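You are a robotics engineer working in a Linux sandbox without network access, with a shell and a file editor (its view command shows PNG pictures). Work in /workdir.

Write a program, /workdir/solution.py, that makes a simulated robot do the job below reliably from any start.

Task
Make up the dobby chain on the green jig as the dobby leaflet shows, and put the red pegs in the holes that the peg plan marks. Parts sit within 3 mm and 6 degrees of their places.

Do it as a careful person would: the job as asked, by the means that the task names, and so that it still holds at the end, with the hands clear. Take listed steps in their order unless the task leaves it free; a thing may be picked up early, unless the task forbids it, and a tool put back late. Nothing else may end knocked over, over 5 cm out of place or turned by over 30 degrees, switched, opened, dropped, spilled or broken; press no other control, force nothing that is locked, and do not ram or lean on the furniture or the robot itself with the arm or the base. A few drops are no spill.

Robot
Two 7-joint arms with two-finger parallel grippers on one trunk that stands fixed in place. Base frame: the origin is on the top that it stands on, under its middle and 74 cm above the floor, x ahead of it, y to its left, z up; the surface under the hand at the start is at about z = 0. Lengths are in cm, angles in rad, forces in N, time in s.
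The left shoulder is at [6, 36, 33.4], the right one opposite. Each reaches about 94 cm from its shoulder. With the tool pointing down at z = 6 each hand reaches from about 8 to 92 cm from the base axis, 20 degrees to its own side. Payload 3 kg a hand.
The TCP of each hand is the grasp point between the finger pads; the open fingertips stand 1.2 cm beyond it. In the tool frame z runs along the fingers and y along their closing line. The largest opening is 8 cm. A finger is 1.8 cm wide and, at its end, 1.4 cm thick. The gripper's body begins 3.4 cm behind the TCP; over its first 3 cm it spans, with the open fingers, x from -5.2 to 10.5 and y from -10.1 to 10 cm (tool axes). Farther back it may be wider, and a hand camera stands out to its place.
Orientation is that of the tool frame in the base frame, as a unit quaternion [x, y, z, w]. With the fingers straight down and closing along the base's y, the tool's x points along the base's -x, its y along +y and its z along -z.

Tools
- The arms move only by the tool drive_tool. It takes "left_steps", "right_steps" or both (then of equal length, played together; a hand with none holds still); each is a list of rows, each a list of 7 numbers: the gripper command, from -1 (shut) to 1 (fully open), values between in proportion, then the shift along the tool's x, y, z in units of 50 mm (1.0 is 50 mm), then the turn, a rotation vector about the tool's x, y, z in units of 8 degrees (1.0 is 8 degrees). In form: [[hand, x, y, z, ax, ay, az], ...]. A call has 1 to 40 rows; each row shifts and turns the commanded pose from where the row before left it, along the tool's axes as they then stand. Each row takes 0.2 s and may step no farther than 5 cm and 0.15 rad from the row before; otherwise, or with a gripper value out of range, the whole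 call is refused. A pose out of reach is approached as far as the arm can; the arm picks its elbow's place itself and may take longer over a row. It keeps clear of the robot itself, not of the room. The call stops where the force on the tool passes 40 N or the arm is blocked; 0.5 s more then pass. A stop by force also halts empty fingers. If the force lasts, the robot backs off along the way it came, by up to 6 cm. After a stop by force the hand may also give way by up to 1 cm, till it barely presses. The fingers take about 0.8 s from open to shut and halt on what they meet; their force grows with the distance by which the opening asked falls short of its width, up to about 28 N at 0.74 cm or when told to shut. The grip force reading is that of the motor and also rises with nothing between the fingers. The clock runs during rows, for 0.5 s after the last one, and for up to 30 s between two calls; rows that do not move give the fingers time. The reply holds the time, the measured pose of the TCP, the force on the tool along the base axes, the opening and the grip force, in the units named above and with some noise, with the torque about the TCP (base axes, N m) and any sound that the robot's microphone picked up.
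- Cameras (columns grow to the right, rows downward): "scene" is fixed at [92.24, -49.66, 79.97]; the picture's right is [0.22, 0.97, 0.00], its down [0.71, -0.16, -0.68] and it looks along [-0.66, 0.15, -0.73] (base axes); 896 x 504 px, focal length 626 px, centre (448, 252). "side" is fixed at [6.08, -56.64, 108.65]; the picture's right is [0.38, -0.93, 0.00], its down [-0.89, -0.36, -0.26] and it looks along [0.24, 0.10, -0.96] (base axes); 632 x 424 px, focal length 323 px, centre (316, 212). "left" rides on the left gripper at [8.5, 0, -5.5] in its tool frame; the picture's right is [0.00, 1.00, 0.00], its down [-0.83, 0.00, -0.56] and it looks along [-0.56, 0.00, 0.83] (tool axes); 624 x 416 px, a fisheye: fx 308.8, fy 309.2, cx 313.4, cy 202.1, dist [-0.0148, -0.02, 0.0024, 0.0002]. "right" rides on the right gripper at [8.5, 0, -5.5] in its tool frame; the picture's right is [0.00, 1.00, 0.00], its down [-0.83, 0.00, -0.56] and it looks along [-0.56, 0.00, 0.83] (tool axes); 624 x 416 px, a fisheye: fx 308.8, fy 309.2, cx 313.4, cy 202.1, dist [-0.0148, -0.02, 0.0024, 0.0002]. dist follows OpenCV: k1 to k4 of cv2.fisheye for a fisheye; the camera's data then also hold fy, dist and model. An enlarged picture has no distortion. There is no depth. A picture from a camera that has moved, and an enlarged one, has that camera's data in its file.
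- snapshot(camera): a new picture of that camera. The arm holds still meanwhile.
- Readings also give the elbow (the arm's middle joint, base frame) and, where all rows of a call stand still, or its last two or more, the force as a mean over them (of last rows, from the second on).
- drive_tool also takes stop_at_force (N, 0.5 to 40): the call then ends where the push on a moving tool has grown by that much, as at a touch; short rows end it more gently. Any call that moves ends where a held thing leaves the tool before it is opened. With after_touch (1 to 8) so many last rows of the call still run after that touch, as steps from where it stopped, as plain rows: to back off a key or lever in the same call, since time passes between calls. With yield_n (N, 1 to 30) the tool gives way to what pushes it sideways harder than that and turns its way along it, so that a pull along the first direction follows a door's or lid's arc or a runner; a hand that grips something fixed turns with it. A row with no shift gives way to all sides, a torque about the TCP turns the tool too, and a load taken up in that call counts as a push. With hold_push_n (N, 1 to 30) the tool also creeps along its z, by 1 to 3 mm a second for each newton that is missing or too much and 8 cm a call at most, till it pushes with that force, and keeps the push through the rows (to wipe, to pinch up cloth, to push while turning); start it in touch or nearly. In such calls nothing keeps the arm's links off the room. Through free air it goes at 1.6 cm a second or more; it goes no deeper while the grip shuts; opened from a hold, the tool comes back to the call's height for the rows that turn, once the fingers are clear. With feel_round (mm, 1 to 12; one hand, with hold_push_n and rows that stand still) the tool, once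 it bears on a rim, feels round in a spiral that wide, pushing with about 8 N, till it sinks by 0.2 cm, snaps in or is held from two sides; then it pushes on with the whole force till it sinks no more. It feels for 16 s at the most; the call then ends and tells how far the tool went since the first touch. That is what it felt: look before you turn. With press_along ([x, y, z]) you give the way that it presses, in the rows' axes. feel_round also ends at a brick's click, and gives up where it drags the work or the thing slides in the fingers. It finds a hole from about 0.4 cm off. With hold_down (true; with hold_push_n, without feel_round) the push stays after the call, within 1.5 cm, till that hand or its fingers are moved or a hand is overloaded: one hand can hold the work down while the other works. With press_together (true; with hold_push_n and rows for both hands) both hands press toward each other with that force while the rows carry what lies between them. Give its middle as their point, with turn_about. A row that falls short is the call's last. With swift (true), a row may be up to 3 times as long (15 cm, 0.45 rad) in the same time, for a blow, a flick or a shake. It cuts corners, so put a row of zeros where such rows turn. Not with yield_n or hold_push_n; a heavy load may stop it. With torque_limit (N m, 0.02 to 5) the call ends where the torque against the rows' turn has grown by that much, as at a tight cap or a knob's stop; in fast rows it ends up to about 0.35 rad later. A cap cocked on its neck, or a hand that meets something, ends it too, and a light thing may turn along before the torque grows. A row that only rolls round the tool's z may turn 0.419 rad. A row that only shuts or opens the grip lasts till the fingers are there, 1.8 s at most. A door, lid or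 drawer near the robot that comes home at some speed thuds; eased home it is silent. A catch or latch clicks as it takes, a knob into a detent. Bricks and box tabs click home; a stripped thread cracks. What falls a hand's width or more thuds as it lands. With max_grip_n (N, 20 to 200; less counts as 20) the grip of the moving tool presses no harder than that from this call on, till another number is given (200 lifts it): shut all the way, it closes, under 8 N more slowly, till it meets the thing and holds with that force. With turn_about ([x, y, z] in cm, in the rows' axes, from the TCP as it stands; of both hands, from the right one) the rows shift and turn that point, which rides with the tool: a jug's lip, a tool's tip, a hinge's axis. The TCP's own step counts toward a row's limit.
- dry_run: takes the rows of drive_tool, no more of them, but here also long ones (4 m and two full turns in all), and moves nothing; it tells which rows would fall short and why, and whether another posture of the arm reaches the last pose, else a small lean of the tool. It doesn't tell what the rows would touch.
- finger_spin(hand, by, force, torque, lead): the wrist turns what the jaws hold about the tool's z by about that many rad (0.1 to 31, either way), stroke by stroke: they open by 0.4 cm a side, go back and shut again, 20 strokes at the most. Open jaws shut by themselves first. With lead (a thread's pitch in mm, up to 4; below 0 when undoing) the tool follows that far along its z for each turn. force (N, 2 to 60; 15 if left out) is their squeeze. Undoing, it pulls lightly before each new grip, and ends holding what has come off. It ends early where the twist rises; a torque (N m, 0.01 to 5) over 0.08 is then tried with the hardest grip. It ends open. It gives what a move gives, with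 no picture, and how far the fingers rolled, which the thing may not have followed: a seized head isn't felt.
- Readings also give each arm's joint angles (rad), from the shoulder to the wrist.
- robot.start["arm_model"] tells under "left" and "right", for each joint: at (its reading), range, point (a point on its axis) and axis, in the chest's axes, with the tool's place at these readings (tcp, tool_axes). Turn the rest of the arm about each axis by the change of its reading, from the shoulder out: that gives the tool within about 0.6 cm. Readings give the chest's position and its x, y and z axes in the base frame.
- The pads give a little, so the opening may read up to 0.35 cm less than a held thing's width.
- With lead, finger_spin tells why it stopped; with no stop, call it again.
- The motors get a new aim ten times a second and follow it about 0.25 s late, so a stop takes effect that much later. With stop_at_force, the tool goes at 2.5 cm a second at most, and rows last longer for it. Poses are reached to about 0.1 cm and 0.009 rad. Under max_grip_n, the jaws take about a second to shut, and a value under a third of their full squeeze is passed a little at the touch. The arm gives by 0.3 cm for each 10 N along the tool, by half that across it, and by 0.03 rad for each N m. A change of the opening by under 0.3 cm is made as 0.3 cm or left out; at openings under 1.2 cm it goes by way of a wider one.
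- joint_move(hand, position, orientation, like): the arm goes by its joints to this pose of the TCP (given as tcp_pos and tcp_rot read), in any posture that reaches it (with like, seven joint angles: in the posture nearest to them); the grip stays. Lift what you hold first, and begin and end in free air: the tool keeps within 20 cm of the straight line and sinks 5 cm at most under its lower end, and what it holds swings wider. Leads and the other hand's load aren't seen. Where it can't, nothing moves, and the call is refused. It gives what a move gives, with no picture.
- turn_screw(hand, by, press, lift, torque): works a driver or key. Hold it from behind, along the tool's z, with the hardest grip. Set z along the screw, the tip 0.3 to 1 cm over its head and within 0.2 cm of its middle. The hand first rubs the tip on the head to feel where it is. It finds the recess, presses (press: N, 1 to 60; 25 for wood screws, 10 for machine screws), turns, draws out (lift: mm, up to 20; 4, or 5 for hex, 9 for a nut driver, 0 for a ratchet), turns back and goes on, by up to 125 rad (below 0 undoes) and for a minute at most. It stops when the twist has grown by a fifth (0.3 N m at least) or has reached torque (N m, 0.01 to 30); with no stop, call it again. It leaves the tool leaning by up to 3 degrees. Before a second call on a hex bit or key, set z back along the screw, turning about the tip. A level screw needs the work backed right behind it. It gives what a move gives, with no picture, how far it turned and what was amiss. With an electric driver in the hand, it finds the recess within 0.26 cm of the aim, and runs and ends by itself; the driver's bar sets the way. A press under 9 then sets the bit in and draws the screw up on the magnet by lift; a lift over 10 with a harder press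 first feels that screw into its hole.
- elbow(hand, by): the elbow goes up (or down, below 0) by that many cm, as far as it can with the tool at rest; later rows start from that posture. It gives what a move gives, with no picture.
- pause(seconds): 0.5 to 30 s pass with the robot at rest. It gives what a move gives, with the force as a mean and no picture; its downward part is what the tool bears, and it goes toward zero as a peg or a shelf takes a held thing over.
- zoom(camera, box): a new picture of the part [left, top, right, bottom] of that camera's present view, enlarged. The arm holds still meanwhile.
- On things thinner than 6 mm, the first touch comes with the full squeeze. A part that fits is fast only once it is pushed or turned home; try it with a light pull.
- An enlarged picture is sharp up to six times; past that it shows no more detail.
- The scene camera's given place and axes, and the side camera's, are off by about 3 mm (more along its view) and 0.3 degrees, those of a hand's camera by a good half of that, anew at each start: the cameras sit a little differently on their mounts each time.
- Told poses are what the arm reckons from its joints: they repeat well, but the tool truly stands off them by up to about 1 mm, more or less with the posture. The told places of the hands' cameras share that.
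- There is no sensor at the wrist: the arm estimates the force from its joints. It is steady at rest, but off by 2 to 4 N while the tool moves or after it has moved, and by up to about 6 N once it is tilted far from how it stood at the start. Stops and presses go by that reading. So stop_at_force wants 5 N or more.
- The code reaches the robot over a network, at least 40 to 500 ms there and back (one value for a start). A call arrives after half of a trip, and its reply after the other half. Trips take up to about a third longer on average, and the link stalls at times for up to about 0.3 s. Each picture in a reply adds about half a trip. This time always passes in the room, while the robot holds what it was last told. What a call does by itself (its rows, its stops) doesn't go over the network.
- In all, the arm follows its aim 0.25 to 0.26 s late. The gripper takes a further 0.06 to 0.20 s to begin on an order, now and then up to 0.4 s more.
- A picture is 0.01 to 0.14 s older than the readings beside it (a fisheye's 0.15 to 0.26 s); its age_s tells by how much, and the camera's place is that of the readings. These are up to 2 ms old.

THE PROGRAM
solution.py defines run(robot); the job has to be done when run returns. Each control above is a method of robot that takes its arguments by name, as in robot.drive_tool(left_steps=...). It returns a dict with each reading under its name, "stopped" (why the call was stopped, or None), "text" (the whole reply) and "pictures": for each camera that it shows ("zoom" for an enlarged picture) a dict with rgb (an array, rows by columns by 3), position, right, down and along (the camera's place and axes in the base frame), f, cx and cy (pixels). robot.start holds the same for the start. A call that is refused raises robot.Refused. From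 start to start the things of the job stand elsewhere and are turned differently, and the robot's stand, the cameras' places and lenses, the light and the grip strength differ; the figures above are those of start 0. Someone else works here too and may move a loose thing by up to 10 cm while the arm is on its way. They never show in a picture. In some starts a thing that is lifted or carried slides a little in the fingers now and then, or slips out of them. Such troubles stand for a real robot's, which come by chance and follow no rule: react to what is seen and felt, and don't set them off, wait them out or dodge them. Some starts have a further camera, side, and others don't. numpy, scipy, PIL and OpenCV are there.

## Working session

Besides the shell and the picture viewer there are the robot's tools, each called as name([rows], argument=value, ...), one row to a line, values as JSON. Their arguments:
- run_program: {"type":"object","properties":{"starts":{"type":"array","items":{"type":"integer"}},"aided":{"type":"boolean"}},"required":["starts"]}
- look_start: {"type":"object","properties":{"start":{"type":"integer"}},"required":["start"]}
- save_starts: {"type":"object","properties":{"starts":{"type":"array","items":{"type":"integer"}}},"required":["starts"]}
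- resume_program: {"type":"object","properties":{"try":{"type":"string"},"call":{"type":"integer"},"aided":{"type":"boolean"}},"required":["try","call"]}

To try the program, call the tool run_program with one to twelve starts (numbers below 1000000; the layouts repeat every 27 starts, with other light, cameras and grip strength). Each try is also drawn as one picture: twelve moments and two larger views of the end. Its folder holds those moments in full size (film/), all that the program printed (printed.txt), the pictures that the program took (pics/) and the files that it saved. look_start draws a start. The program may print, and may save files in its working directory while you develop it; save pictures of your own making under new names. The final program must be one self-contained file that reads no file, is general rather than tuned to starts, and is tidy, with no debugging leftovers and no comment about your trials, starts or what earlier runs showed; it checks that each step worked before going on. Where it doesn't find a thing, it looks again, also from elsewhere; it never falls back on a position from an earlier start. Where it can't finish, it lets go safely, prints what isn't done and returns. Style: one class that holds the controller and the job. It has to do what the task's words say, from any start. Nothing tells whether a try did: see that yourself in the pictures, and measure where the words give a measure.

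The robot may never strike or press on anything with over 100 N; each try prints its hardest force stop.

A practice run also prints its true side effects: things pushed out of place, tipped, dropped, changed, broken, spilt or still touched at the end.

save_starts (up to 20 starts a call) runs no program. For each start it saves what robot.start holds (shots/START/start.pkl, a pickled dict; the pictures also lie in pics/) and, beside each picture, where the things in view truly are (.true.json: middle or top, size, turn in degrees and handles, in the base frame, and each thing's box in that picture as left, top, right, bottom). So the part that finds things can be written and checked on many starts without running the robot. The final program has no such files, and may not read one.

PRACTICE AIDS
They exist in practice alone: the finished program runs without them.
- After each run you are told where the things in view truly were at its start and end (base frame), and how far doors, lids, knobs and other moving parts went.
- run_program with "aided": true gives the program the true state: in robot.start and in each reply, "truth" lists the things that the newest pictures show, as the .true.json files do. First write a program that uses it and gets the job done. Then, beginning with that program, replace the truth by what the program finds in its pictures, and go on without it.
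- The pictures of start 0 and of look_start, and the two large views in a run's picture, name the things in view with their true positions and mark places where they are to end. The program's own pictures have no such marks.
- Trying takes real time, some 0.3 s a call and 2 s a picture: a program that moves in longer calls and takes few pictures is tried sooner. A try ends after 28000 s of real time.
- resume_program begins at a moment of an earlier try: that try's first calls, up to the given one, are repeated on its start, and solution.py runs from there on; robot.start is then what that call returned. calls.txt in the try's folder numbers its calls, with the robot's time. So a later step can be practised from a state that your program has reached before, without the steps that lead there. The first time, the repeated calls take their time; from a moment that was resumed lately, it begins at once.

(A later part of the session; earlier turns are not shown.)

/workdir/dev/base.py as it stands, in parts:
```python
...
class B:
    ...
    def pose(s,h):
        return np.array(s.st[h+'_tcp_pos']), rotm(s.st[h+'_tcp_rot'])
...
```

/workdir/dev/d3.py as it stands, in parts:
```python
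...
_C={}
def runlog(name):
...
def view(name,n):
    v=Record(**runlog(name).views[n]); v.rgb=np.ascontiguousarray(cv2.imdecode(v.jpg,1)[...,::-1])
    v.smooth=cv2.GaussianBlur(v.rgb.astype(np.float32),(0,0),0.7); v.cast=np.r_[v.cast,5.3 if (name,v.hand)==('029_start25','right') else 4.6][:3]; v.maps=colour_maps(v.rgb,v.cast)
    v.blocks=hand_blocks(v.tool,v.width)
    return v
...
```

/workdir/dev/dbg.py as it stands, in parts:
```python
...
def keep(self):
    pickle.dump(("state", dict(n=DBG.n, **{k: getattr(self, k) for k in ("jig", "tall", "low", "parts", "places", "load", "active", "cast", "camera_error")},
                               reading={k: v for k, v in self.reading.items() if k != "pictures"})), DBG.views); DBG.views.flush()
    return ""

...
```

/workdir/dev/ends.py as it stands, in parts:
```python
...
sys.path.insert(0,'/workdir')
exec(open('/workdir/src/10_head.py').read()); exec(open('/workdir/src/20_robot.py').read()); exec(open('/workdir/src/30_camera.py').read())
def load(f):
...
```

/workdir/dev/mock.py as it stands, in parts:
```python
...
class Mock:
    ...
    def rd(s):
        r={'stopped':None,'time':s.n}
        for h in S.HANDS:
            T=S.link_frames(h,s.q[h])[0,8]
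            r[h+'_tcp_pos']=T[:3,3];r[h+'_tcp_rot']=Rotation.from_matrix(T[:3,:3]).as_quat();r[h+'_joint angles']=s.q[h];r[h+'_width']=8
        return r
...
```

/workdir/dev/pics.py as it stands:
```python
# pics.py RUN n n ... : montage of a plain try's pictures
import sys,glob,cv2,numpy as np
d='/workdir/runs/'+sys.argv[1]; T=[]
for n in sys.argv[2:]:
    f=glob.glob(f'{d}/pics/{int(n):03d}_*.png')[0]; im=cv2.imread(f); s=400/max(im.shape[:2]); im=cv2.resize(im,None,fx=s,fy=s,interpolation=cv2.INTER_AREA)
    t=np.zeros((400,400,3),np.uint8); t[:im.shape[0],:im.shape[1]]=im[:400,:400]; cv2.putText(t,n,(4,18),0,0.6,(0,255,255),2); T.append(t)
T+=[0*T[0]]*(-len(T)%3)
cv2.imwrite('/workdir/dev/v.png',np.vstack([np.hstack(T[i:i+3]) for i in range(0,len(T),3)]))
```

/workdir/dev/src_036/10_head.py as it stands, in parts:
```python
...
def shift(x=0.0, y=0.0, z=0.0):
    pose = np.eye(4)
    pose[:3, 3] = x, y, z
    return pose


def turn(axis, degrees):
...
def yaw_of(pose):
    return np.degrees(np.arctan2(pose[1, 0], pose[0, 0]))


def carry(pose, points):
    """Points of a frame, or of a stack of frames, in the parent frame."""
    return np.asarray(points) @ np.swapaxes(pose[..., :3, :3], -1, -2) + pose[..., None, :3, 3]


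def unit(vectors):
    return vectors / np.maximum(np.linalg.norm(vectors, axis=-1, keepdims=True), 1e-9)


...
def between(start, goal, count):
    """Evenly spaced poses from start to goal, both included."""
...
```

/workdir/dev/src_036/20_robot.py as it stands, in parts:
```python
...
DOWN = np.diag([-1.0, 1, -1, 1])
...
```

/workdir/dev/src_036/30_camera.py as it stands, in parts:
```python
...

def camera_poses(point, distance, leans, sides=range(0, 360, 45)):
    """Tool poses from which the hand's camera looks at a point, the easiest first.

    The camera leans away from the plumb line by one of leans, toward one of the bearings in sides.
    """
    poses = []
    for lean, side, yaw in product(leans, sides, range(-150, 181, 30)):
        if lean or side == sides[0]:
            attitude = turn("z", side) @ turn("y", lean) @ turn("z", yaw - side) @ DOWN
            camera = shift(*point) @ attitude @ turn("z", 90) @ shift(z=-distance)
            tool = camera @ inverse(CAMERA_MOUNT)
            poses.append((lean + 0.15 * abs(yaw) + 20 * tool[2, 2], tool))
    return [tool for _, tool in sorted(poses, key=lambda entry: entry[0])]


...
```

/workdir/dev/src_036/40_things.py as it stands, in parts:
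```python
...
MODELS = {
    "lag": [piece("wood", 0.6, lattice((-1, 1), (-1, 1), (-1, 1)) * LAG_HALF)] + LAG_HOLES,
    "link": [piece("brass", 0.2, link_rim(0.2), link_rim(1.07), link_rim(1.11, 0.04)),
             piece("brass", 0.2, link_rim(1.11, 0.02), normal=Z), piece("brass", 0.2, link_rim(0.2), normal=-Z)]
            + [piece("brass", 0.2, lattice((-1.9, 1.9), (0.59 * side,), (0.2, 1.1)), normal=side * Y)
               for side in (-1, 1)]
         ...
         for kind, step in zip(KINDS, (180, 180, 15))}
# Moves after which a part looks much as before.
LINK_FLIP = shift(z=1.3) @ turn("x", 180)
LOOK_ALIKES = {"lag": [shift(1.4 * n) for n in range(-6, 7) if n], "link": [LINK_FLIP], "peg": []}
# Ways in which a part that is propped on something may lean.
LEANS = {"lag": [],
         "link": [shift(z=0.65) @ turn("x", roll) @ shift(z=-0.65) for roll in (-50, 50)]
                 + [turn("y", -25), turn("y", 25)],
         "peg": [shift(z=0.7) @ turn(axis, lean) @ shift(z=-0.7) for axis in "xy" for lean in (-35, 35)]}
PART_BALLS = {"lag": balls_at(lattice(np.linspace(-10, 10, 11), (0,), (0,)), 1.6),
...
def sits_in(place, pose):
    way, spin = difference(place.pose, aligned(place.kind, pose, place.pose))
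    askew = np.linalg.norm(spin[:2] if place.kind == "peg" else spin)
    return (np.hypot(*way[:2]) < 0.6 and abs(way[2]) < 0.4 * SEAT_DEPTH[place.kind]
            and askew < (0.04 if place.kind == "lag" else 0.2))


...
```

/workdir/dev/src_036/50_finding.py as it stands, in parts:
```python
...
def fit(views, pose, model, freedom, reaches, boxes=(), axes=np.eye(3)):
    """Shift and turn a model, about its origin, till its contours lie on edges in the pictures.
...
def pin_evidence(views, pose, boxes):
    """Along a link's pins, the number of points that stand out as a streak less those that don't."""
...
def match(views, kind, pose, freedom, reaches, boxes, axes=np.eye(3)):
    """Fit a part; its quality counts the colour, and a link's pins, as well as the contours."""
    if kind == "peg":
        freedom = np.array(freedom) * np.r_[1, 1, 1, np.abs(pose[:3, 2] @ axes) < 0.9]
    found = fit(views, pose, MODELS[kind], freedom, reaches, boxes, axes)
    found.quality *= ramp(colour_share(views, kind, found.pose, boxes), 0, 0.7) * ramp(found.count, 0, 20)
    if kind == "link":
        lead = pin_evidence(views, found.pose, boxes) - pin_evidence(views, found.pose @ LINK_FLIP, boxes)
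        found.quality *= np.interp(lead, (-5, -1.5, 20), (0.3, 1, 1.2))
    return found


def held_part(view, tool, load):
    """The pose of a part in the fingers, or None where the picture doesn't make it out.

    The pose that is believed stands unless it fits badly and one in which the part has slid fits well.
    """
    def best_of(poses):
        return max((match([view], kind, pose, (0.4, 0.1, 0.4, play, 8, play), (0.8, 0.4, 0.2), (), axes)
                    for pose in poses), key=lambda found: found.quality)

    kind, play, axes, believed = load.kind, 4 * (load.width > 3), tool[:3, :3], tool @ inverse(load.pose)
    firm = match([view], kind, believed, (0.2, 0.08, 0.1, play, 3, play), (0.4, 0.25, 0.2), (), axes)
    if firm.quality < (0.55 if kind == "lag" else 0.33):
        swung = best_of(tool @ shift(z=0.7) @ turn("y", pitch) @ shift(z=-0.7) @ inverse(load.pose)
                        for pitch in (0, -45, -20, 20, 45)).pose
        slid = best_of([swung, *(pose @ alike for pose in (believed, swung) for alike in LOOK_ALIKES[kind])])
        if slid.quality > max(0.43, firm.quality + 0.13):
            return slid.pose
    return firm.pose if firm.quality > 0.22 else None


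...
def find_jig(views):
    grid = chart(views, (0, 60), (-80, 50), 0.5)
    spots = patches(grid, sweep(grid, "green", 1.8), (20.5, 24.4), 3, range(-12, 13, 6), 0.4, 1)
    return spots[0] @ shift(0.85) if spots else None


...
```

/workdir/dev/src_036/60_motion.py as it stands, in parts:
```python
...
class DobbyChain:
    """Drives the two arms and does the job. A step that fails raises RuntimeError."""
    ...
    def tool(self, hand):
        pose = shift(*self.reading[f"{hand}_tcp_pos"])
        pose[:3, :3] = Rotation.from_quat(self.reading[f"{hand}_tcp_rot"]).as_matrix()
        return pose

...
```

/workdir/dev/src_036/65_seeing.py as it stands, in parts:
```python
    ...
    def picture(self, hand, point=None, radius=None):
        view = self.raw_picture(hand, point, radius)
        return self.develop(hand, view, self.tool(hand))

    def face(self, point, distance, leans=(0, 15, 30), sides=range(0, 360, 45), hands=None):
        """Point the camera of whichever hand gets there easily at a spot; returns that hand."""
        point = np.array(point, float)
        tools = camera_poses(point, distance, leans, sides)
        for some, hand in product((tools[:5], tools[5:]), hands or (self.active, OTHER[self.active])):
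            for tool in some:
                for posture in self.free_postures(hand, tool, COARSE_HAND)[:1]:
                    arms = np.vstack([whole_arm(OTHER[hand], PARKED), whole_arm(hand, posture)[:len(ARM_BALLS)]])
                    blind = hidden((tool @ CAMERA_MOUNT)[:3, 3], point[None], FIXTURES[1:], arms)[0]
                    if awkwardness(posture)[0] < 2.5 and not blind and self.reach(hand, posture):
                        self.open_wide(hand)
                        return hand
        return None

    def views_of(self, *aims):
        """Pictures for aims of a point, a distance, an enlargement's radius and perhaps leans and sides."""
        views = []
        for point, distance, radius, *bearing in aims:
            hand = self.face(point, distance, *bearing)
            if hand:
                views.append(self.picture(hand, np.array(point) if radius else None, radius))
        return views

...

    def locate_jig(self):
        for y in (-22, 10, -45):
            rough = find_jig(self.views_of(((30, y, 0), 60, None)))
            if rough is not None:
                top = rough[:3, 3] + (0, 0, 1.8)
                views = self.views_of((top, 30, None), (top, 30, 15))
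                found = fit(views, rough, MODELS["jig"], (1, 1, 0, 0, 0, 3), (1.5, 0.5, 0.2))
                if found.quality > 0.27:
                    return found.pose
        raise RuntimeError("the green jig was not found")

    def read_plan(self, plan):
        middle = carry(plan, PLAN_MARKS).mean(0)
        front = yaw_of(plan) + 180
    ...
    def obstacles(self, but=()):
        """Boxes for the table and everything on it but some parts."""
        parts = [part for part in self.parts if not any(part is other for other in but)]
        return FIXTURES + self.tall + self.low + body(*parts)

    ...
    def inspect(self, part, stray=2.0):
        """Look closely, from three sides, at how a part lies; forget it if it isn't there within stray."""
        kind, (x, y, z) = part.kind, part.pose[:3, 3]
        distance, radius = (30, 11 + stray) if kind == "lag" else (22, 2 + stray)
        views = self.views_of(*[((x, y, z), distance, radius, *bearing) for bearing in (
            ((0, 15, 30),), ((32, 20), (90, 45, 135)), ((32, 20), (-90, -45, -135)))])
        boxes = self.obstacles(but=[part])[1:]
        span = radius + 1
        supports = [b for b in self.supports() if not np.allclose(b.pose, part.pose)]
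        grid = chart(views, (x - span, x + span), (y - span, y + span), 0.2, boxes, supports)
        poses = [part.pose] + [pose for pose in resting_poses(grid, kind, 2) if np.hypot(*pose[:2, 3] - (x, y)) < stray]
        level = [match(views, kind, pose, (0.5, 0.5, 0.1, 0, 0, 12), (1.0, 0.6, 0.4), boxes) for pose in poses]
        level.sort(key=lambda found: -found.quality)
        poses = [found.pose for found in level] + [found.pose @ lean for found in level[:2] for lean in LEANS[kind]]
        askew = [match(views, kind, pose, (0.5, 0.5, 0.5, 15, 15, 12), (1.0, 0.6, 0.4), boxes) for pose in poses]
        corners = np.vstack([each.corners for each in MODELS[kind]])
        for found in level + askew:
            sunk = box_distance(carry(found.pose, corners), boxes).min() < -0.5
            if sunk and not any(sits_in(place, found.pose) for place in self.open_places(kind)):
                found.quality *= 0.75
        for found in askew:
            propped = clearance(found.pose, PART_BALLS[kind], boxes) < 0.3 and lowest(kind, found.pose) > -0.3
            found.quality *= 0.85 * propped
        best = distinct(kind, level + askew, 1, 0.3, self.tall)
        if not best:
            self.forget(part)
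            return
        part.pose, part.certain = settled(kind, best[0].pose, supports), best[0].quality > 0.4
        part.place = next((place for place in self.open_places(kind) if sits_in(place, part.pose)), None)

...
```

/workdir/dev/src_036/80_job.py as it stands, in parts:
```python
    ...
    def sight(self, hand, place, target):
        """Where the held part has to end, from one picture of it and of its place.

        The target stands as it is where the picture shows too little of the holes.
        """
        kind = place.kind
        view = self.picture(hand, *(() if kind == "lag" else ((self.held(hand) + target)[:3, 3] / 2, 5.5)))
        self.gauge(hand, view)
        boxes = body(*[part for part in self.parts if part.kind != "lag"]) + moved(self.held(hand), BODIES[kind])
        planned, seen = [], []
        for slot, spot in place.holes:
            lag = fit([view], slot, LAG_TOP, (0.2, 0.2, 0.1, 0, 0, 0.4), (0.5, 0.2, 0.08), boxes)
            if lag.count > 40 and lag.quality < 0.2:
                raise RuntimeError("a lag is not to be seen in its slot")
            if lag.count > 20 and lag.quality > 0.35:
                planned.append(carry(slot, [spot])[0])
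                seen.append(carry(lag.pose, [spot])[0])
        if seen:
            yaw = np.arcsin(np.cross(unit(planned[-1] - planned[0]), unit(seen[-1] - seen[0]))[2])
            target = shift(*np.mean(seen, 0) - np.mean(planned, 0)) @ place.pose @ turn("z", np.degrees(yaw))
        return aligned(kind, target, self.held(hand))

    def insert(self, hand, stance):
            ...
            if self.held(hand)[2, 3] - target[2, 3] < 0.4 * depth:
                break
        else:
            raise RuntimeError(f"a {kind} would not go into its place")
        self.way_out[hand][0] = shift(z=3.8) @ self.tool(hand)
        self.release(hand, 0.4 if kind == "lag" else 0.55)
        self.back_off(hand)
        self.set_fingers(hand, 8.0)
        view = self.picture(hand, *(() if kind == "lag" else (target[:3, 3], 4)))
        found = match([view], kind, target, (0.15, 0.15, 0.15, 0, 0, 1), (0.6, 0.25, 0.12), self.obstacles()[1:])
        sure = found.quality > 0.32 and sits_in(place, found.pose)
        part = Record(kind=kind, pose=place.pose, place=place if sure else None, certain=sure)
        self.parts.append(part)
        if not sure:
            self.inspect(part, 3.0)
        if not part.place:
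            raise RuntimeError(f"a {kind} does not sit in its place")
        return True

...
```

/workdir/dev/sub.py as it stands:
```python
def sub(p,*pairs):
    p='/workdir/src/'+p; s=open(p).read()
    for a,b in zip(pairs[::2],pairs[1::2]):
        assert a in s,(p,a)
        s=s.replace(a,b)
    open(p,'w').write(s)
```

```bash
cd /workdir && python3 - <<'E'
exec(open('dev/sub.py').read())
sub('30_camera.py',
'def camera_poses(point, distance, leans, sides=range(0, 360, 45)):',
'def camera_poses(point, distance, leans, sides, heading):',
'''    The camera leans away from the plumb line by one of leans, toward one of the bearings in sides.
''','''    The camera leans away from the plumb line by one of leans, toward one of the bearings in sides.
    The less the hand is turned from the heading, the easier a pose counts.
''',
'turn("z", yaw - side) @ DOWN','turn("z", heading + yaw - side) @ DOWN')
sub('40_things.py',
'''# Moves after which a part looks much as before.
LINK_FLIP = shift(z=1.3) @ turn("x", 180)
LOOK_ALIKES = {"lag": [shift(1.4 * n) for n in range(-6, 7) if n], "link": [LINK_FLIP], "peg": []}
''','''# Turns of a link about the length of its bar, by their angles.
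LINK_ROLLS = {roll: shift(z=0.65) @ turn("x", roll) @ shift(z=-0.65) for roll in (-90, -50, 50, 90, 180)}
# Moves after which a part looks much as before.
LOOK_ALIKES = {"lag": [shift(1.4 * n) for n in range(-6, 7) if n], "link": [LINK_ROLLS[180]], "peg": []}
''',
'''         "link": [shift(z=0.65) @ turn("x", roll) @ shift(z=-0.65) for roll in (-50, 50)]
                 + [turn("y", -25), turn("y", 25)],
''','''         "link": [*LINK_ROLLS.values(), turn("y", -25), turn("y", 25)],
''')
sub('50_finding.py',
'found.pose @ LINK_FLIP, boxes)','found.pose @ LINK_ROLLS[180], boxes)',
'''def held_part(view, tool, load):''',
'''def toppled(views, kind, pose, boxes):
    """Whether what is taken for a link with its pins down shows them at one of its sides."""
    return (kind == "link" and pose[2, 2] > 0.9
            and any(pin_evidence(views, pose @ LINK_ROLLS[roll], boxes) > -1 for roll in (-90, 90)))


def held_part(view, tool, load):''')
sub('65_seeing.py',
'sides=range(0, 360, 45), hands=None):','sides=range(0, 360, 45), heading=0, hands=None):',
'camera_poses(point, distance, leans, sides)','camera_poses(point, distance, leans, sides, heading)',
'''an enlargement's radius and perhaps leans and sides."""''','''an enlargement's radius and perhaps leans, sides and heading."""''',
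'''    def locate_jig(self):
        for y in (-22, 10, -45):
            rough = find_jig(self.views_of(((30, y, 0), 60, None)))
            if rough is not None:
                top = rough[:3, 3] + (0, 0, 1.8)
                views = self.views_of((top, 30, None), (top, 30, 15))
                found = fit(views, rough, MODELS["jig"], (1, 1, 0, 0, 0, 3), (1.5, 0.5, 0.2))
                if found.quality > 0.27:
                    return found.pose
''','''    def locate_jig(self):
        """The jig's pose, as a mean from two opposite headings, in which the camera's own error cancels."""
        for y in (-22, 10, -45):
            rough, poses = find_jig(self.views_of(((30, y, 0), 60, None))), []
            for heading in (90, -90) if rough is not None else ():
                top = rough[:3, 3] + (0, 0, 1.8)
                views = self.views_of(*[(top, 30, radius, (0, 15), (180,), heading) for radius in (None, 15)])
                found = fit(views, rough, MODELS["jig"], (1, 1, 0, 0, 0, 3), (1.5, 0.5, 0.2))
                if found.quality > 0.27:
                    poses.append(found.pose)
            if poses:
                return between(poses[0], poses[-1], 3)[1]
''',
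'''                found.quality *= 0.75
''','''                found.quality *= 0.75
            if toppled(views, kind, found.pose, boxes):
                found.quality *= 0.3
''')
sub('80_job.py',
'(0.2, 0.2, 0.1, 0, 0, 0.4), (0.5, 0.2, 0.08), boxes)','(0.3, 0.3, 0.1, 0, 0, 0.4), (0.9, 0.4, 0.2, 0.08), boxes)',
'''        view = self.picture(hand, *(() if kind == "lag" else (target[:3, 3], 4)))
        found = match([view], kind, target, (0.15, 0.15, 0.15, 0, 0, 1), (0.6, 0.25, 0.12), self.obstacles()[1:])
        sure = found.quality > 0.32 and sits_in(place, found.pose)
''','''        views, boxes = [self.picture(hand, *(() if kind == "lag" else (target[:3, 3], 4)))], self.obstacles()[1:]
        found = match(views, kind, target, (0.15, 0.15, 0.15, 0, 0, 1), (0.6, 0.25, 0.12), boxes)
        sure = found.quality > 0.32 and sits_in(place, found.pose) and not toppled(views, kind, found.pose, boxes)
''')
E
awk 'length>120' src/*.py; cat dev/mock.py | head -60; sed -n 1,30p src/60_motion.py
```

```text
import sys,pickle,time,numpy as np
sys.path.insert(0,'.')
import solution as S
from scipy.spatial.transform import Rotation
class Mock:
    class Refused(Exception): pass
    def __init__(s,n):
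        s.start=pickle.load(open(f'shots/{n}/start.pkl','rb')); s.q={h:np.array(s.start[h+'_joint angles']) for h in S.HANDS}; s.n=0
    def rd(s):
        r={'stopped':None,'time':s.n}
        for h in S.HANDS:
            T=S.link_frames(h,s.q[h])[0,8]
            r[h+'_tcp_pos']=T[:3,3];r[h+'_tcp_rot']=Rotation.from_matrix(T[:3,:3]).as_quat();r[h+'_joint angles']=s.q[h];r[h+'_width']=8
        return r
    def joint_move(s,hand,position,orientation,like): s.q[hand]=np.array(like); s.n+=1; return s.rd()
    def pause(s,seconds): return s.rd()
    def drive_tool(s,**k):
        for h in S.HANDS:
            for r in k.get(h+'_steps',[]):
                D=S.shift(*np.array(r[1:4])*5); D[:3,:3]=Rotation.from_rotvec(np.array(r[4:])*8,degrees=True).as_matrix()
                s.q[h]=S.follow(h,s.q[h],S.link_frames(h,s.q[h])[0,8]@D)[0]
        return s.rd()
    def snapshot(s,camera):
        r=s.rd(); r['pictures']={camera:s.start['pictures']['scene'],'zoom':s.start['pictures']['scene']}; return r
    def zoom(s,camera,box): return s.snapshot(camera)
if __name__=='__main__':
    for n in sys.argv[1:]:
        t=time.time(); S.run(Mock(int(n))); print(time.time()-t)
# ---------------------------------------------------------------- controller and job

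class DobbyChain:
    """Drives the two arms and does the job. A step that fails raises RuntimeError."""

    def __init__(self, robot):
        self.robot = robot
        self.reading = robot.start
        self.random = np.random.default_rng(0)
        self.opening = dict.fromkeys(HANDS, 8.0)
        self.load = dict.fromkeys(HANDS)
        self.camera_error = {hand: np.zeros(3) for hand in HANDS}
        self.cast, self.lens = {}, {}
        self.way_out = {hand: [] for hand in HANDS}
        self.active = "right"
        self.jig = None
        self.tall, self.low = [card_zone(-200, 200), block((-12, 75), (-200, 200), (0, 15))], []
        self.parts, self.places = [], []
        self.setbacks, self.let_downs, self.in_vain = [], [], []
        self.known = {}

    # ------------------------------------------------------------ readings and plain moves

    def call(self, control, **arguments):
        self.reading = {**self.reading, **getattr(self.robot, control)(**arguments)}
        return self.reading

    def tool(self, hand):
        pose = shift(*self.reading[f"{hand}_tcp_pos"])
        pose[:3, :3] = Rotation.from_quat(self.reading[f"{hand}_tcp_rot"]).as_matrix()
```

```bash
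cd /workdir && python3 - <<'E'
exec(open('dev/sub.py').read())
sub('65_seeing.py',
'''                top = rough[:3, 3] + (0, 0, 1.8)
                views = self.views_of(*[(top, 30, radius, (0, 15), (180,), heading) for radius in (None, 15)])
''','''                top, bearing = rough[:3, 3] + (0, 0, 1.8), ((0, 15, 30), range(0, 360, 45), heading)
                views = self.views_of((top, 30, None, *bearing), (top, 30, 15, *bearing))
''')
E
dev/build.sh && cat > dev/r7.py <<'E'
import sys; sys.path.insert(0,'dev')
from mock import *
np.set_printoptions(precision=2,suppress=True,linewidth=200)
for x,y in [(33.5,yy) for yy in (12,7,2,-3,-23,-33,-43)]+[(28.5,12),(28.5,7),(38,-15),(28.5,-40)]:
    m=Mock(135); m.q={h:S.PARKED*(1 if h=='right' else np.array([-1,1,-1,1,-1,1,-1])) for h in S.HANDS}; m.start.update(m.rd())
    c=S.DobbyChain(m); c.open_wide=lambda h:None
    c.face((30,-22,0),60); out=[]
    for heading in (90,90,-90,-90):
        n=m.n; h=c.face((x,y,1.8),30,(0,15,30),range(0,360,45),heading)
        cam=c.tool(h)@S.CAMERA_MOUNT
        out.append(f"{h} yaw {S.yaw_of(cam)+90:.0f} lean {np.degrees(np.arccos(-cam[2,2].clip(-1,1))):.0f} moves {m.n-n}")
    print(x,y,out)
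E
python3 dev/r7.py
```

```text
33.5 12 ['right yaw -90 lean 0 moves 1', 'right yaw -90 lean 0 moves 0', 'right yaw 90 lean 0 moves 1', 'right yaw 90 lean 0 moves 0']
33.5 7 ['right yaw 270 lean 0 moves 1', 'right yaw 270 lean 0 moves 0', 'right yaw 90 lean 0 moves 1', 'right yaw 90 lean 0 moves 0']
33.5 2 ['right yaw -90 lean 0 moves 1', 'right yaw -90 lean 0 moves 0', 'right yaw 90 lean 0 moves 1', 'right yaw 90 lean 0 moves 0']
33.5 -3 ['right yaw 270 lean 0 moves 1', 'right yaw 270 lean 0 moves 0', 'right yaw 90 lean 0 moves 1', 'right yaw 90 lean 0 moves 0']
33.5 -23 ['right yaw -90 lean 0 moves 1', 'right yaw -90 lean 0 moves 0', 'right yaw 120 lean 0 moves 1', 'right yaw 120 lean 0 moves 0']
33.5 -33 ['right yaw -90 lean 0 moves 1', 'right yaw -90 lean 0 moves 0', 'right yaw 120 lean 0 moves 1', 'right yaw 120 lean 0 moves 0']
33.5 -43 ['right yaw 240 lean 0 moves 1', 'right yaw 240 lean 0 moves 0', 'right yaw 90 lean 0 moves 1', 'right yaw 90 lean 0 moves 0']
28.5 12 ['right yaw 270 lean 0 moves 1', 'right yaw 270 lean 0 moves 0', 'right yaw 90 lean 0 moves 2', 'right yaw 90 lean 0 moves 0']
28.5 7 ['right yaw -90 lean 0 moves 1', 'right yaw -90 lean 0 moves 0', 'right yaw 90 lean 0 moves 1', 'right yaw 90 lean 0 moves 0']
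38 -15 ['right yaw 270 lean 0 moves 1', 'right yaw 270 lean 0 moves 0', 'right yaw 90 lean 0 moves 2', 'right yaw 90 lean 0 moves 0']
28.5 -40 ['right yaw 240 lean 0 moves 1', 'right yaw 240 lean 0 moves 0', 'right yaw 120 lean 0 moves 1', 'right yaw 120 lean 0 moves 0']
```

```bash
cd /workdir && sed -n 436,470p runs/039_start134/calls.txt | tr '\n' ';'; ls runs/039_start134/pics/4[3-7]*.json | sed 's/.*\///' | tr '\n' ' '; cat dev/mkres.py | head -30; cat dev/build.sh; tail -3 runs/039_start134/calls.txt
```

```text
436 851.5 s drive_tool;437 852.8 s drive_tool;438 854.5 s drive_tool;439 855.9 s pause;440 856.1 s zoom;441 864.7 s joint_move;442 867.4 s joint_move;443 870.8 s joint_move;444 872.5 s joint_move;445 874.0 s joint_move;446 875.3 s pause;447 875.6 s zoom;448 877.4 s drive_tool;449 878.5 s drive_tool;450 881.4 s drive_tool;451 882.7 s drive_tool;452 884.9 s drive_tool;453 886.5 s drive_tool;454 887.8 s pause;455 888.1 s zoom;456 890.9 s joint_move;457 893.0 s joint_move;458 894.3 s pause;459 894.5 s zoom;460 896.6 s drive_tool;461 898.2 s drive_tool;462 899.5 s pause;463 899.8 s zoom;464 901.5 s drive_tool;465 904.3 s drive_tool;466 905.5 s drive_tool;467 906.9 s drive_tool;468 908.1 s drive_tool;469 909.7 s drive_tool;470 911.0 s pause;434_zoom.json 442_zoom.json 446_zoom.json 450_zoom.json 460_zoom.json 464_zoom.json 472_zoom.json 476_zoom.json # mkres.py run n [extra.py]: solution.py that goes on from a logged state (practice only)
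exec(open('/workdir/dev/d3.py').read())
name,n=sys.argv[1],int(sys.argv[2])
d=[s for s in runlog(name).states if s['n']<=n][-1]
keep={k:d[k] for k in ('jig','tall','low','parts','places','cast','camera_error')}
import base64
open('/workdir/dev/res.py','w').write(f'''

_init = DobbyChain.__init__
def init(self, robot):
    import base64
    _init(self, robot)
    vars(self).update(pickle.loads(base64.b64decode({base64.b64encode(pickle.dumps(keep))!r})))
    self.opening = {{h: self.width(h) for h in HANDS}}
DobbyChain.__init__ = init
''')
os.system('cd /workdir; dev/build.sh dev/dbg.py dev/res.py '+' '.join(sys.argv[3:]))
#!/bin/bash
cd /workdir; cat src/*.py "$@" > solution.py
920 1696.1 s joint_move
921 1698.6 s joint_move
922 1702.1 s joint_move
```

```bash
cd /workdir && python3 - <<'E'
import glob,os
d='runs/039_start134'
calls=[l.split() for l in open(d+'/calls.txt') if l.split()[-1] in('zoom','snapshot')]
pics=sorted(int(os.path.basename(f).split('_')[0]) for f in glob.glob(d+'/pics/*.json')); pics=[p for p in pics if p]
print(len(calls),len(pics))
print([(c[0],p) for c,p in zip(calls,pics) if 400<p<480])
E
sed -n 415,441p runs/039_start134/calls.txt | tr '\n' ';'
```

```text
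193 193
[('360', 405), ('364', 409), ('367', 413), ('370', 416), ('373', 419), ('376', 422), ('379', 425), ('382', 428), ('387', 434), ('395', 442), ('399', 446), ('403', 450), ('412', 460), ('416', 464), ('424', 472), ('428', 476)]
415 822.7 s pause;416 823.0 s zoom;417 824.7 s drive_tool;418 825.9 s drive_tool;419 828.6 s drive_tool;420 830.1 s drive_tool;421 831.5 s drive_tool;422 833.1 s drive_tool;423 834.4 s pause;424 834.6 s zoom;425 836.7 s joint_move;426 838.0 s joint_move;427 839.3 s pause;428 839.6 s zoom;429 841.0 s drive_tool;430 842.5 s drive_tool;431 843.9 s pause;432 844.2 s zoom;433 845.9 s drive_tool;434 848.7 s drive_tool;435 850.1 s drive_tool;436 851.5 s drive_tool;437 852.8 s drive_tool;438 854.5 s drive_tool;439 855.9 s pause;440 856.1 s zoom;441 864.7 s joint_move;
```

```bash
cd /workdir && cat > dev/r8.py <<'E'
exec(open('/workdir/dev/d3.py').read())
np.set_printoptions(precision=2,suppress=True,linewidth=200)
rows=[]
for name in sorted(os.path.basename(d) for d in glob.glob('/workdir/runs/03[456]_start*')):
    L=runlog(name)
    for f in L.fits:
        if f.name!='link' or f.views[0]<0: continue
        kindof={0.15:'check',0.4:'pick',0.2:'held',0.5:'inspect'}[round(float(f.freedom[0]),2)]
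        if kindof not in('check','inspect') or f.result[2,2]<0.9: continue
        if kindof=='inspect' and f.freedom[3]: continue
        tr=[t for t in L.views[f.views[0]]['truth'] if t['name']=='brass link' and np.linalg.norm(np.array(t['centre'])-f.result[:3,3])<0.35]
        if not tr or tr[0].get('tilt',0)>15: continue
        W=[view(name,n) for n in f.views]
        rows.append((kindof,max(pin_evidence(W,f.result@LINK_ROLLS[r],f.boxes) for r in (-90,90)),name,f.n,f.result[2,3]))
    _C.clear()
for k in ('check','inspect'):
    R=[r for r in rows if r[0]==k]
    print(k,len(R),np.percentile([r[1] for r in R],(100,99,95,75,50,0)))
    for r in sorted(R,key=lambda r:-r[1])[:4]: print('    ',r[1:])
E
python3 dev/r8.py; dev/build.sh dev/dbg.py
```

```text
check 154 [ -4.43  -4.96  -5.91  -8.   -10.   -12.  ]
     (np.float32(-4.4276295), '035_start2030', 528, np.float64(3.4907927407512505))
     (np.float32(-4.708078), '036_start2046', 298, np.float64(3.3093347728355456))
     (np.float32(-5.1788697), '034_start2010', 538, np.float64(3.611453197770084))
     (np.float32(-5.252716), '035_start2034', 387, np.float64(3.522680596476761))
inspect 8 [-31.78 -31.86 -32.17 -33.31 -33.7  -34.18]
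     (np.float32(-31.777391), '034_start2016', 176, np.float64(1.0654473726559748))
     (np.float32(-32.91297), '034_start2016', 176, np.float64(1.0710526566378156))
     (np.float32(-33.44438), '035_start2035', 311, np.float64(3.3796796168698466))
     (np.float32(-33.70072), '034_start2010', 220, np.float64(1.0940543012414463))
```

resume_program(try="039_start134", call=412, aided=true)

```text
start 134: the program ran to its end; ended at 1363 s after 399 calls; force stops 0; side effects: none; picture: runs/041_start134/film.png
truly, at the start (base frame, cm): dobby lag middle [31.3, 25.0, 0.9], turned 3.0 degrees; dobby lag middle [36.0, 31.7, 0.9], turned 5.0 degrees; dobby lag middle [33.1, 38.3, 0.9], turned 0.0 degrees; dobby lag middle [35.4, 44.4, 0.9], turned -4.0 degrees; brass link middle [39.9, -7.7, 1.1], turned -57.0 degrees; brass link middle [45.3, -24.2, 1.1], turned -99.0 degrees; brass link middle [15.7, -11.5, 1.1], turned -150.0 degrees; brass link middle [47.5, -31.1, 1.1], turned 92.0 degrees; brass link middle [21.2, -33.8, 1.1], turned -172.0 degrees; brass link middle [55.6, -36.8, 1.1], turned 44.0 degrees; dobby peg middle [10.6, 2.7, 1.8], turned -179.0 degrees; dobby peg middle [42.7, -33.6, 1.8], turned 135.0 degrees; dobby peg middle [46.1, 12.1, 0.6], turned 86.0 degrees; dobby peg middle [50.0, -20.6, 1.8], turned 59.0 degrees; dobby peg middle [13.9, -3.1, 1.8], turned -11.0 degrees; dobby peg middle [21.5, -7.0, 1.8], turned -110.0 degrees
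truly, at the end (base frame, cm): dobby lag middle [26.9, 7.0, 2.7], turned 90.0 degrees; dobby lag middle [40.1, 7.0, 2.7], turned 90.0 degrees; dobby lag middle [35.7, 7.0, 2.7], turned 90.0 degrees; dobby lag middle [31.3, 7.0, 2.7], turned -90.0 degrees; brass link middle [39.9, -7.7, 1.1], turned -57.0 degrees; brass link middle [45.3, -24.2, 1.1], turned -99.0 degrees; brass link middle [15.7, -11.5, 1.1], turned -150.0 degrees; brass link middle [47.5, -31.1, 1.1], turned 92.0 degrees; brass link middle [29.2, -1.8, 4.2], turned -91.0 degrees; brass link middle [29.0, 15.7, 4.2], turned 95.0 degrees; dobby peg middle [10.6, 2.7, 1.8], turned -179.0 degrees; dobby peg middle [42.7, -33.6, 1.8], turned 135.0 degrees; dobby peg middle [46.1, 12.1, 0.6], turned 86.0 degrees; dobby peg middle [50.0, -20.6, 1.8], turned 59.0 degrees; dobby peg middle [13.9, -3.1, 1.8], turned -11.0 degrees; dobby peg middle [21.5, -7.0, 1.8], turned -110.0 degrees
Setback: the green jig was not found.
Setback: the green jig was not found.
Setback: the green jig was not found.
Setback: the green jig was not found.
Setback: the green jig was not found.
Setback: the green jig was not found.
Setback: the green jig was not found.
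Setback: the green jig was not found.
Not done: the chain was not begun.
calls 399 time 1362.7 cpu 20 stops [] feel_round:0 refused:0 no route:0 ] hand_over:0 ] push done:0 ] survey done:0
```

```bash
cd /workdir && ls runs/039_start134/pics/3[4-9]*.json | sed 's/.*\///' | tr '\n' ' '; python3 dev/pics.py 039_start134 434 442 446 450 460 $(ls runs/039_start134/pics/*zoom.json | sed 's/.*\///; s/_.*//' | sort -n | awk '$1+0<380' | tail -7)
```

```text
340_zoom.json 345_zoom.json 355_zoom.json 358_zoom.json 361_zoom.json 364_zoom.json 367_right.json 370_right.json 373_right.json 377_right.json 380_right.json 383_right.json 389_left.json 392_left.json 395_left.json 
```

View /workdir/dev/v.png

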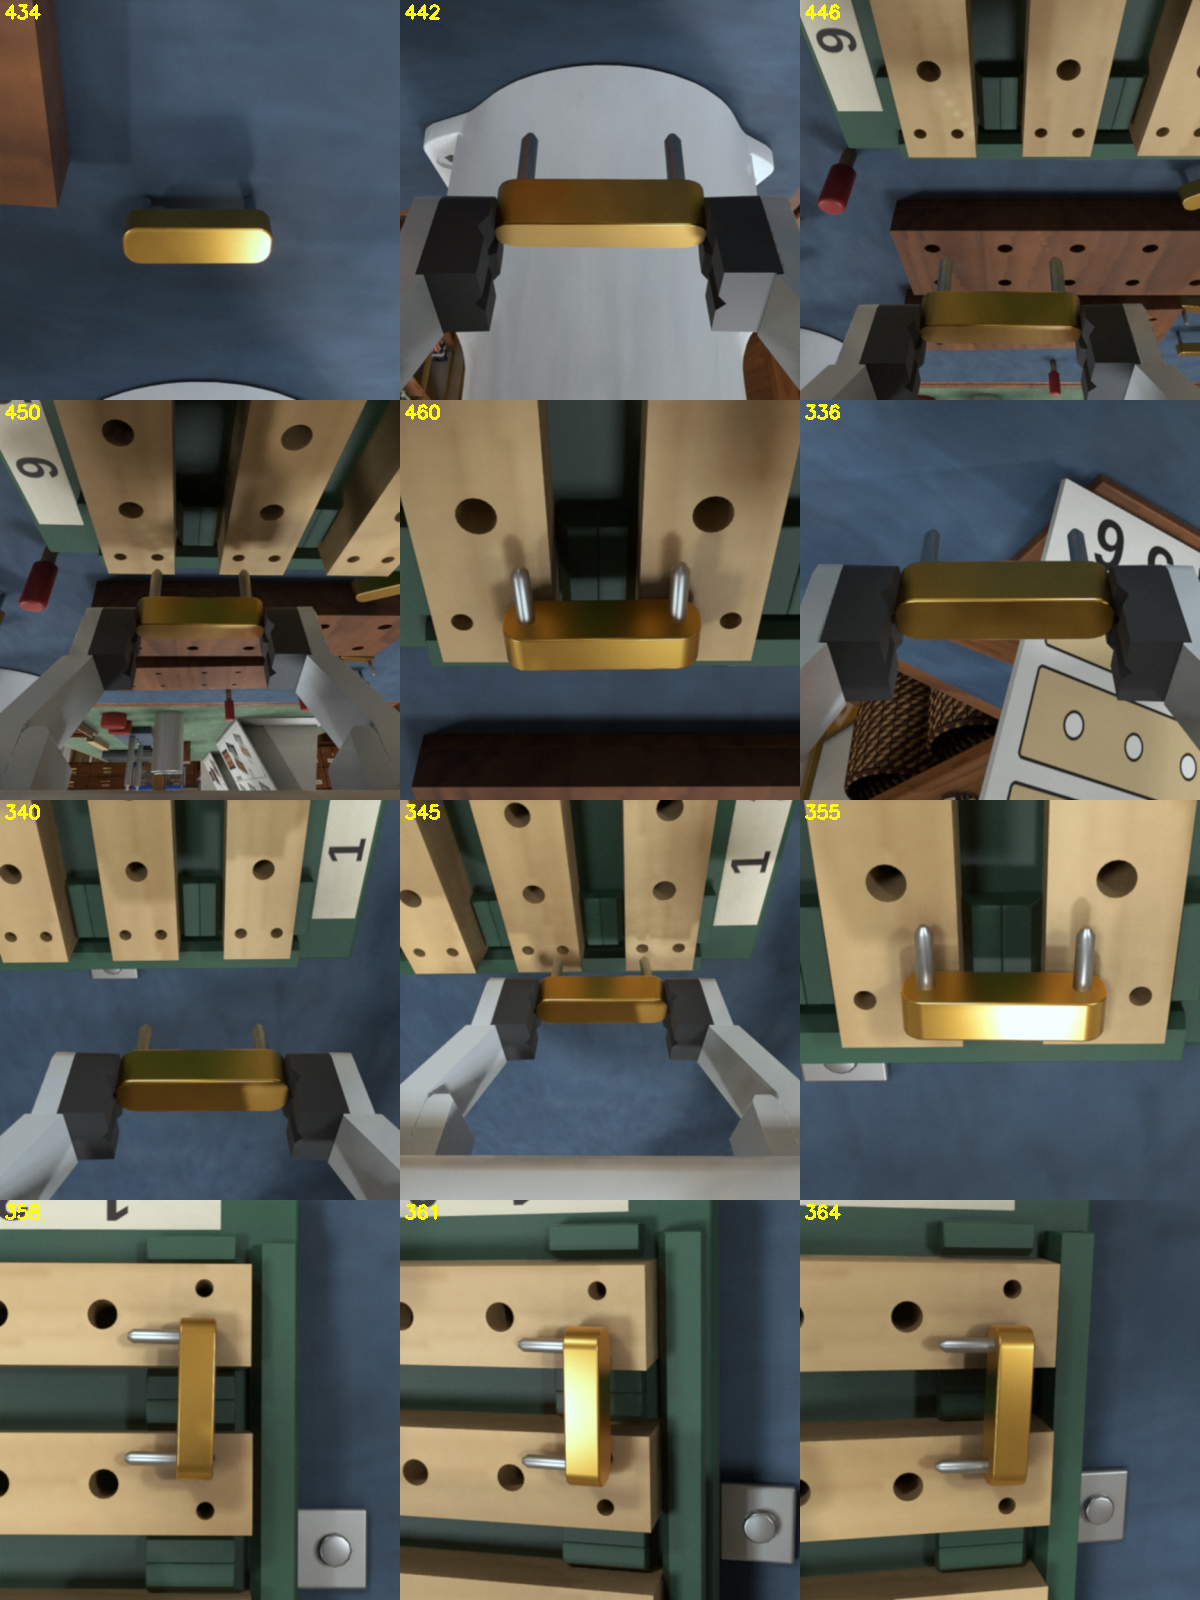

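```bash
cd /workdir && cat > dev/r9.py <<'E'
exec(open('/workdir/dev/d3.py').read())
np.set_printoptions(precision=2,suppress=True,linewidth=200)
n_all=0
for name in sorted(os.path.basename(d) for d in glob.glob('/workdir/runs/03[3456]_start*')):
    if not os.path.exists(f'/workdir/runs/{name}/views.pkl'): continue
    L=runlog(name)
    tops=sorted({f.views[0] for f in L.fits if f.name=='top'})
    for n in tops:
        v=L.views[n]; ld=v['load']
        if ld is None or ld.kind!='link': continue
        F=[f for f in L.fits if f.name=='link' and f.views==[n]]
        if not F or F[0].result[2,3]>6.2: continue
        n_all+=1
        if ld.width<3: continue
        P=F[0].result; tr=[t for t in v['truth'] if t['name']=='brass link' and np.linalg.norm(np.array(t['centre'])-P[:3,3])<1]
        if not tr: continue
        t=tr[0]; fw=unit(v['tool'][:3,0]*(1,1,0))
        print(name,n,'pitch %.0f'%np.degrees(np.arcsin(v['tool'][2,0])),'err fwd %.2f z %.2f'%((P[:3,3]-t['centre'])@fw,P[2,3]-t['centre'][2]),'tilt mine %.0f true'%np.degrees(np.arccos(P[2,2])),t.get('tilt'))
    _C.clear()
print(n_all)
E
python3 dev/r9.py
```

```text
033_start40 306 pitch 46 err fwd -0.18 z -0.19 tilt mine 6 true 2
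033_start40 407 pitch 31 err fwd -0.05 z -0.07 tilt mine 2 true 2
033_start40 624 pitch -16 err fwd -0.09 z 0.03 tilt mine 1 true 1
033_start50 298 pitch -1 err fwd -0.16 z 0.05 tilt mine 0 true 1
033_start50 325 pitch 1 err fwd -0.18 z -0.00 tilt mine 3 true 1
033_start54 398 pitch 42 err fwd -0.00 z -0.05 tilt mine 2 true 1
033_start89 364 pitch -0 err fwd -0.24 z 0.03 tilt mine 2 true 1
034_start2010 411 pitch 0 err fwd -0.24 z -0.01 tilt mine 1 true 1
034_start2016 491 pitch -0 err fwd -0.05 z -0.02 tilt mine 1 true 1
035_start2026 325 pitch -0 err fwd -0.13 z 0.03 tilt mine 1 true 1
035_start2026 462 pitch -18 err fwd 0.05 z 0.03 tilt mine 1 true 3
035_start2028 494 pitch 0 err fwd -0.23 z -0.12 tilt mine 2 true 2
035_start2028 526 pitch -1 err fwd -0.15 z -0.09 tilt mine 2 true 1
035_start2030 335 pitch 30 err fwd -0.14 z -0.00 tilt mine 0 true 1
035_start2031 387 pitch 16 err fwd -0.24 z -0.14 tilt mine 1 true 3
035_start2033 289 pitch 0 err fwd -0.27 z -0.01 tilt mine 3 true 2
035_start2035 293 pitch 0 err fwd -0.23 z -0.06 tilt mine 1 true 1
036_start2028 413 pitch -1 err fwd -0.03 z 0.00 tilt mine 1 true 1
036_start2028 447 pitch -4 err fwd -0.18 z -0.08 tilt mine 1 true 0
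036_start2040 693 pitch -15 err fwd -0.13 z 0.06 tilt mine 1 true 0
036_start2041 257 pitch 16 err fwd -0.16 z -0.04 tilt mine 0 true 2
036_start2042 253 pitch 0 err fwd -0.12 z -0.18 tilt mine 0 true 1
036_start2044 452 pitch -0 err fwd -0.27 z -0.04 tilt mine 1 true 1
036_start2046 289 pitch -14 err fwd -0.41 z -0.13 tilt mine 1 true 1
036_start2049 331 pitch 31 err fwd -0.07 z 0.02 tilt mine 0 true 1
036_start2051 286 pitch -16 err fwd -0.12 z 0.06 tilt mine 1 true 1
036_start2051 318 pitch 1 err fwd -0.20 z -0.08 tilt mine 1 true 1
036_start2052 338 pitch 41 err fwd -0.05 z -0.06 tilt mine 1 true 2
184
```

```bash
cd /workdir && cat > dev/r10.py <<'E'
exec(open('/workdir/dev/d3.py').read())
np.set_printoptions(precision=2,suppress=True,linewidth=200)
rows=[]; keep=[]
for name in sorted(os.path.basename(d) for d in glob.glob('/workdir/runs/03[3456]_start*')):
    if not os.path.exists(f'/workdir/runs/{name}/views.pkl'): continue
    L=runlog(name)
    tops=sorted({f.views[0] for f in L.fits if f.name=='top'})
    for n in tops:
        v=L.views[n]; ld=v['load']
        if ld is None or ld.kind=='lag': continue
        F=[f for f in L.fits if f.name==ld.kind and f.views==[n]]
        if not F or F[0].result[2,3]>6.6: continue
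        nm={'link':'brass link','peg':'dobby peg'}[ld.kind]
        P=F[0].result; tr=[t for t in v['truth'] if t['name']==nm and np.linalg.norm(np.array(t['centre'])-P[:3,3])<1]
        if not tr: continue
        t=tr[0]; fw=unit(v['tool'][:3,0]*(1,1,0)); sd=np.cross(Z,fw)
        E=[]
        for f in L.fits:
            if f.name=='top' and f.views==[n]:
                tl=[u for u in v['truth'] if u['name']=='dobby lag' and np.linalg.norm(np.array(u['centre'])-f.result[:3,3])<1]
                if tl: E.append(f.result[:3,3]-tl[0]['centre'])
        if not E: continue
        e=P[:3,3]-t['centre']; l=np.mean(E,0); tip=carry(P,[(0,0,-1.1)])[0]-P[:3,3]
        rows.append((ld.kind+('_ends' if ld.width>3 else ''),np.degrees(np.arcsin(v['tool'][2,0])),e@fw,l@fw,(e-l)@fw,(e-l)@sd,e[2],l[2],(F[0].result-F[0].pose)[:3,3]@fw))
        if ld.width>3: keep.append((name,n,rows[-1][4]))
    _C.clear()
for k in ('link','link_ends','peg'):
    R=np.array([r[1:] for r in rows if r[0]==k]); print(k,len(R),'pitch, part fwd, lag fwd, rel fwd, rel side, part z, lag z, fit move\n mean',R.mean(0),'\n std ',R.std(0))
print([(a,b,round(c,2)) for a,b,c in keep])
E
python3 dev/r10.py
```

```text
link 155 pitch, part fwd, lag fwd, rel fwd, rel side, part z, lag z, fit move
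 mean [ 4.9  -0.06  0.01 -0.07 -0.01  0.03  0.08 -0.  ] 
 std  [13.61  0.08  0.06  0.07  0.05  0.08  0.04  0.04]
link_ends 28 pitch, part fwd, lag fwd, rel fwd, rel side, part z, lag z, fit move
 mean [ 6.1  -0.15 -0.01 -0.14  0.01 -0.04  0.08  0.02] 
 std  [18.04  0.1   0.05  0.1   0.06  0.07  0.04  0.05]
peg 179 pitch, part fwd, lag fwd, rel fwd, rel side, part z, lag z, fit move
 mean [ 0.2  -0.07  0.02 -0.09 -0.01  0.01  0.08 -0.01] 
 std  [18.49  0.08  0.06  0.08  0.05  0.07  0.05  0.03]
[('033_start40', 306, np.float64(-0.2)), ('033_start40', 407, np.float64(-0.01)), ('033_start40', 624, np.float64(-0.06)), ('033_start50', 298, np.float64(-0.1)), ('033_start50', 325, np.float64(-0.1)), ('033_start54', 398, np.float64(-0.02)), ('033_start89', 364, np.float64(-0.21)), ('034_start2010', 411, np.float64(-0.22)), ('034_start2016', 491, np.float64(-0.19)), ('035_start2026', 325, np.float64(-0.1)), ('035_start2026', 462, np.float64(0.04)), ('035_start2028', 494, np.float64(-0.21)), ('035_start2028', 526, np.float64(-0.12)), ('035_start2030', 335, np.float64(-0.07)), ('035_start2031', 387, np.float64(-0.21)), ('035_start2033', 289, np.float64(-0.25)), ('035_start2035', 293, np.float64(-0.24)), ('036_start2028', 413, np.float64(-0.01)), ('036_start2028', 447, np.float64(-0.2)), ('036_start2040', 693, np.float64(-0.18)), ('036_start2041', 257, np.float64(-0.14)), ('036_start2042', 253, np.float64(-0.22)), ('036_start2044', 452, np.float64(-0.24)), ('036_start2046', 289, np.float64(-0.37)), ('036_start2049', 331, np.float64(-0.07)), ('036_start2051', 286, np.float64(-0.2)), ('036_start2051', 318, np.float64(-0.16)), ('036_start2052', 338, np.float64(0.06))]
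```

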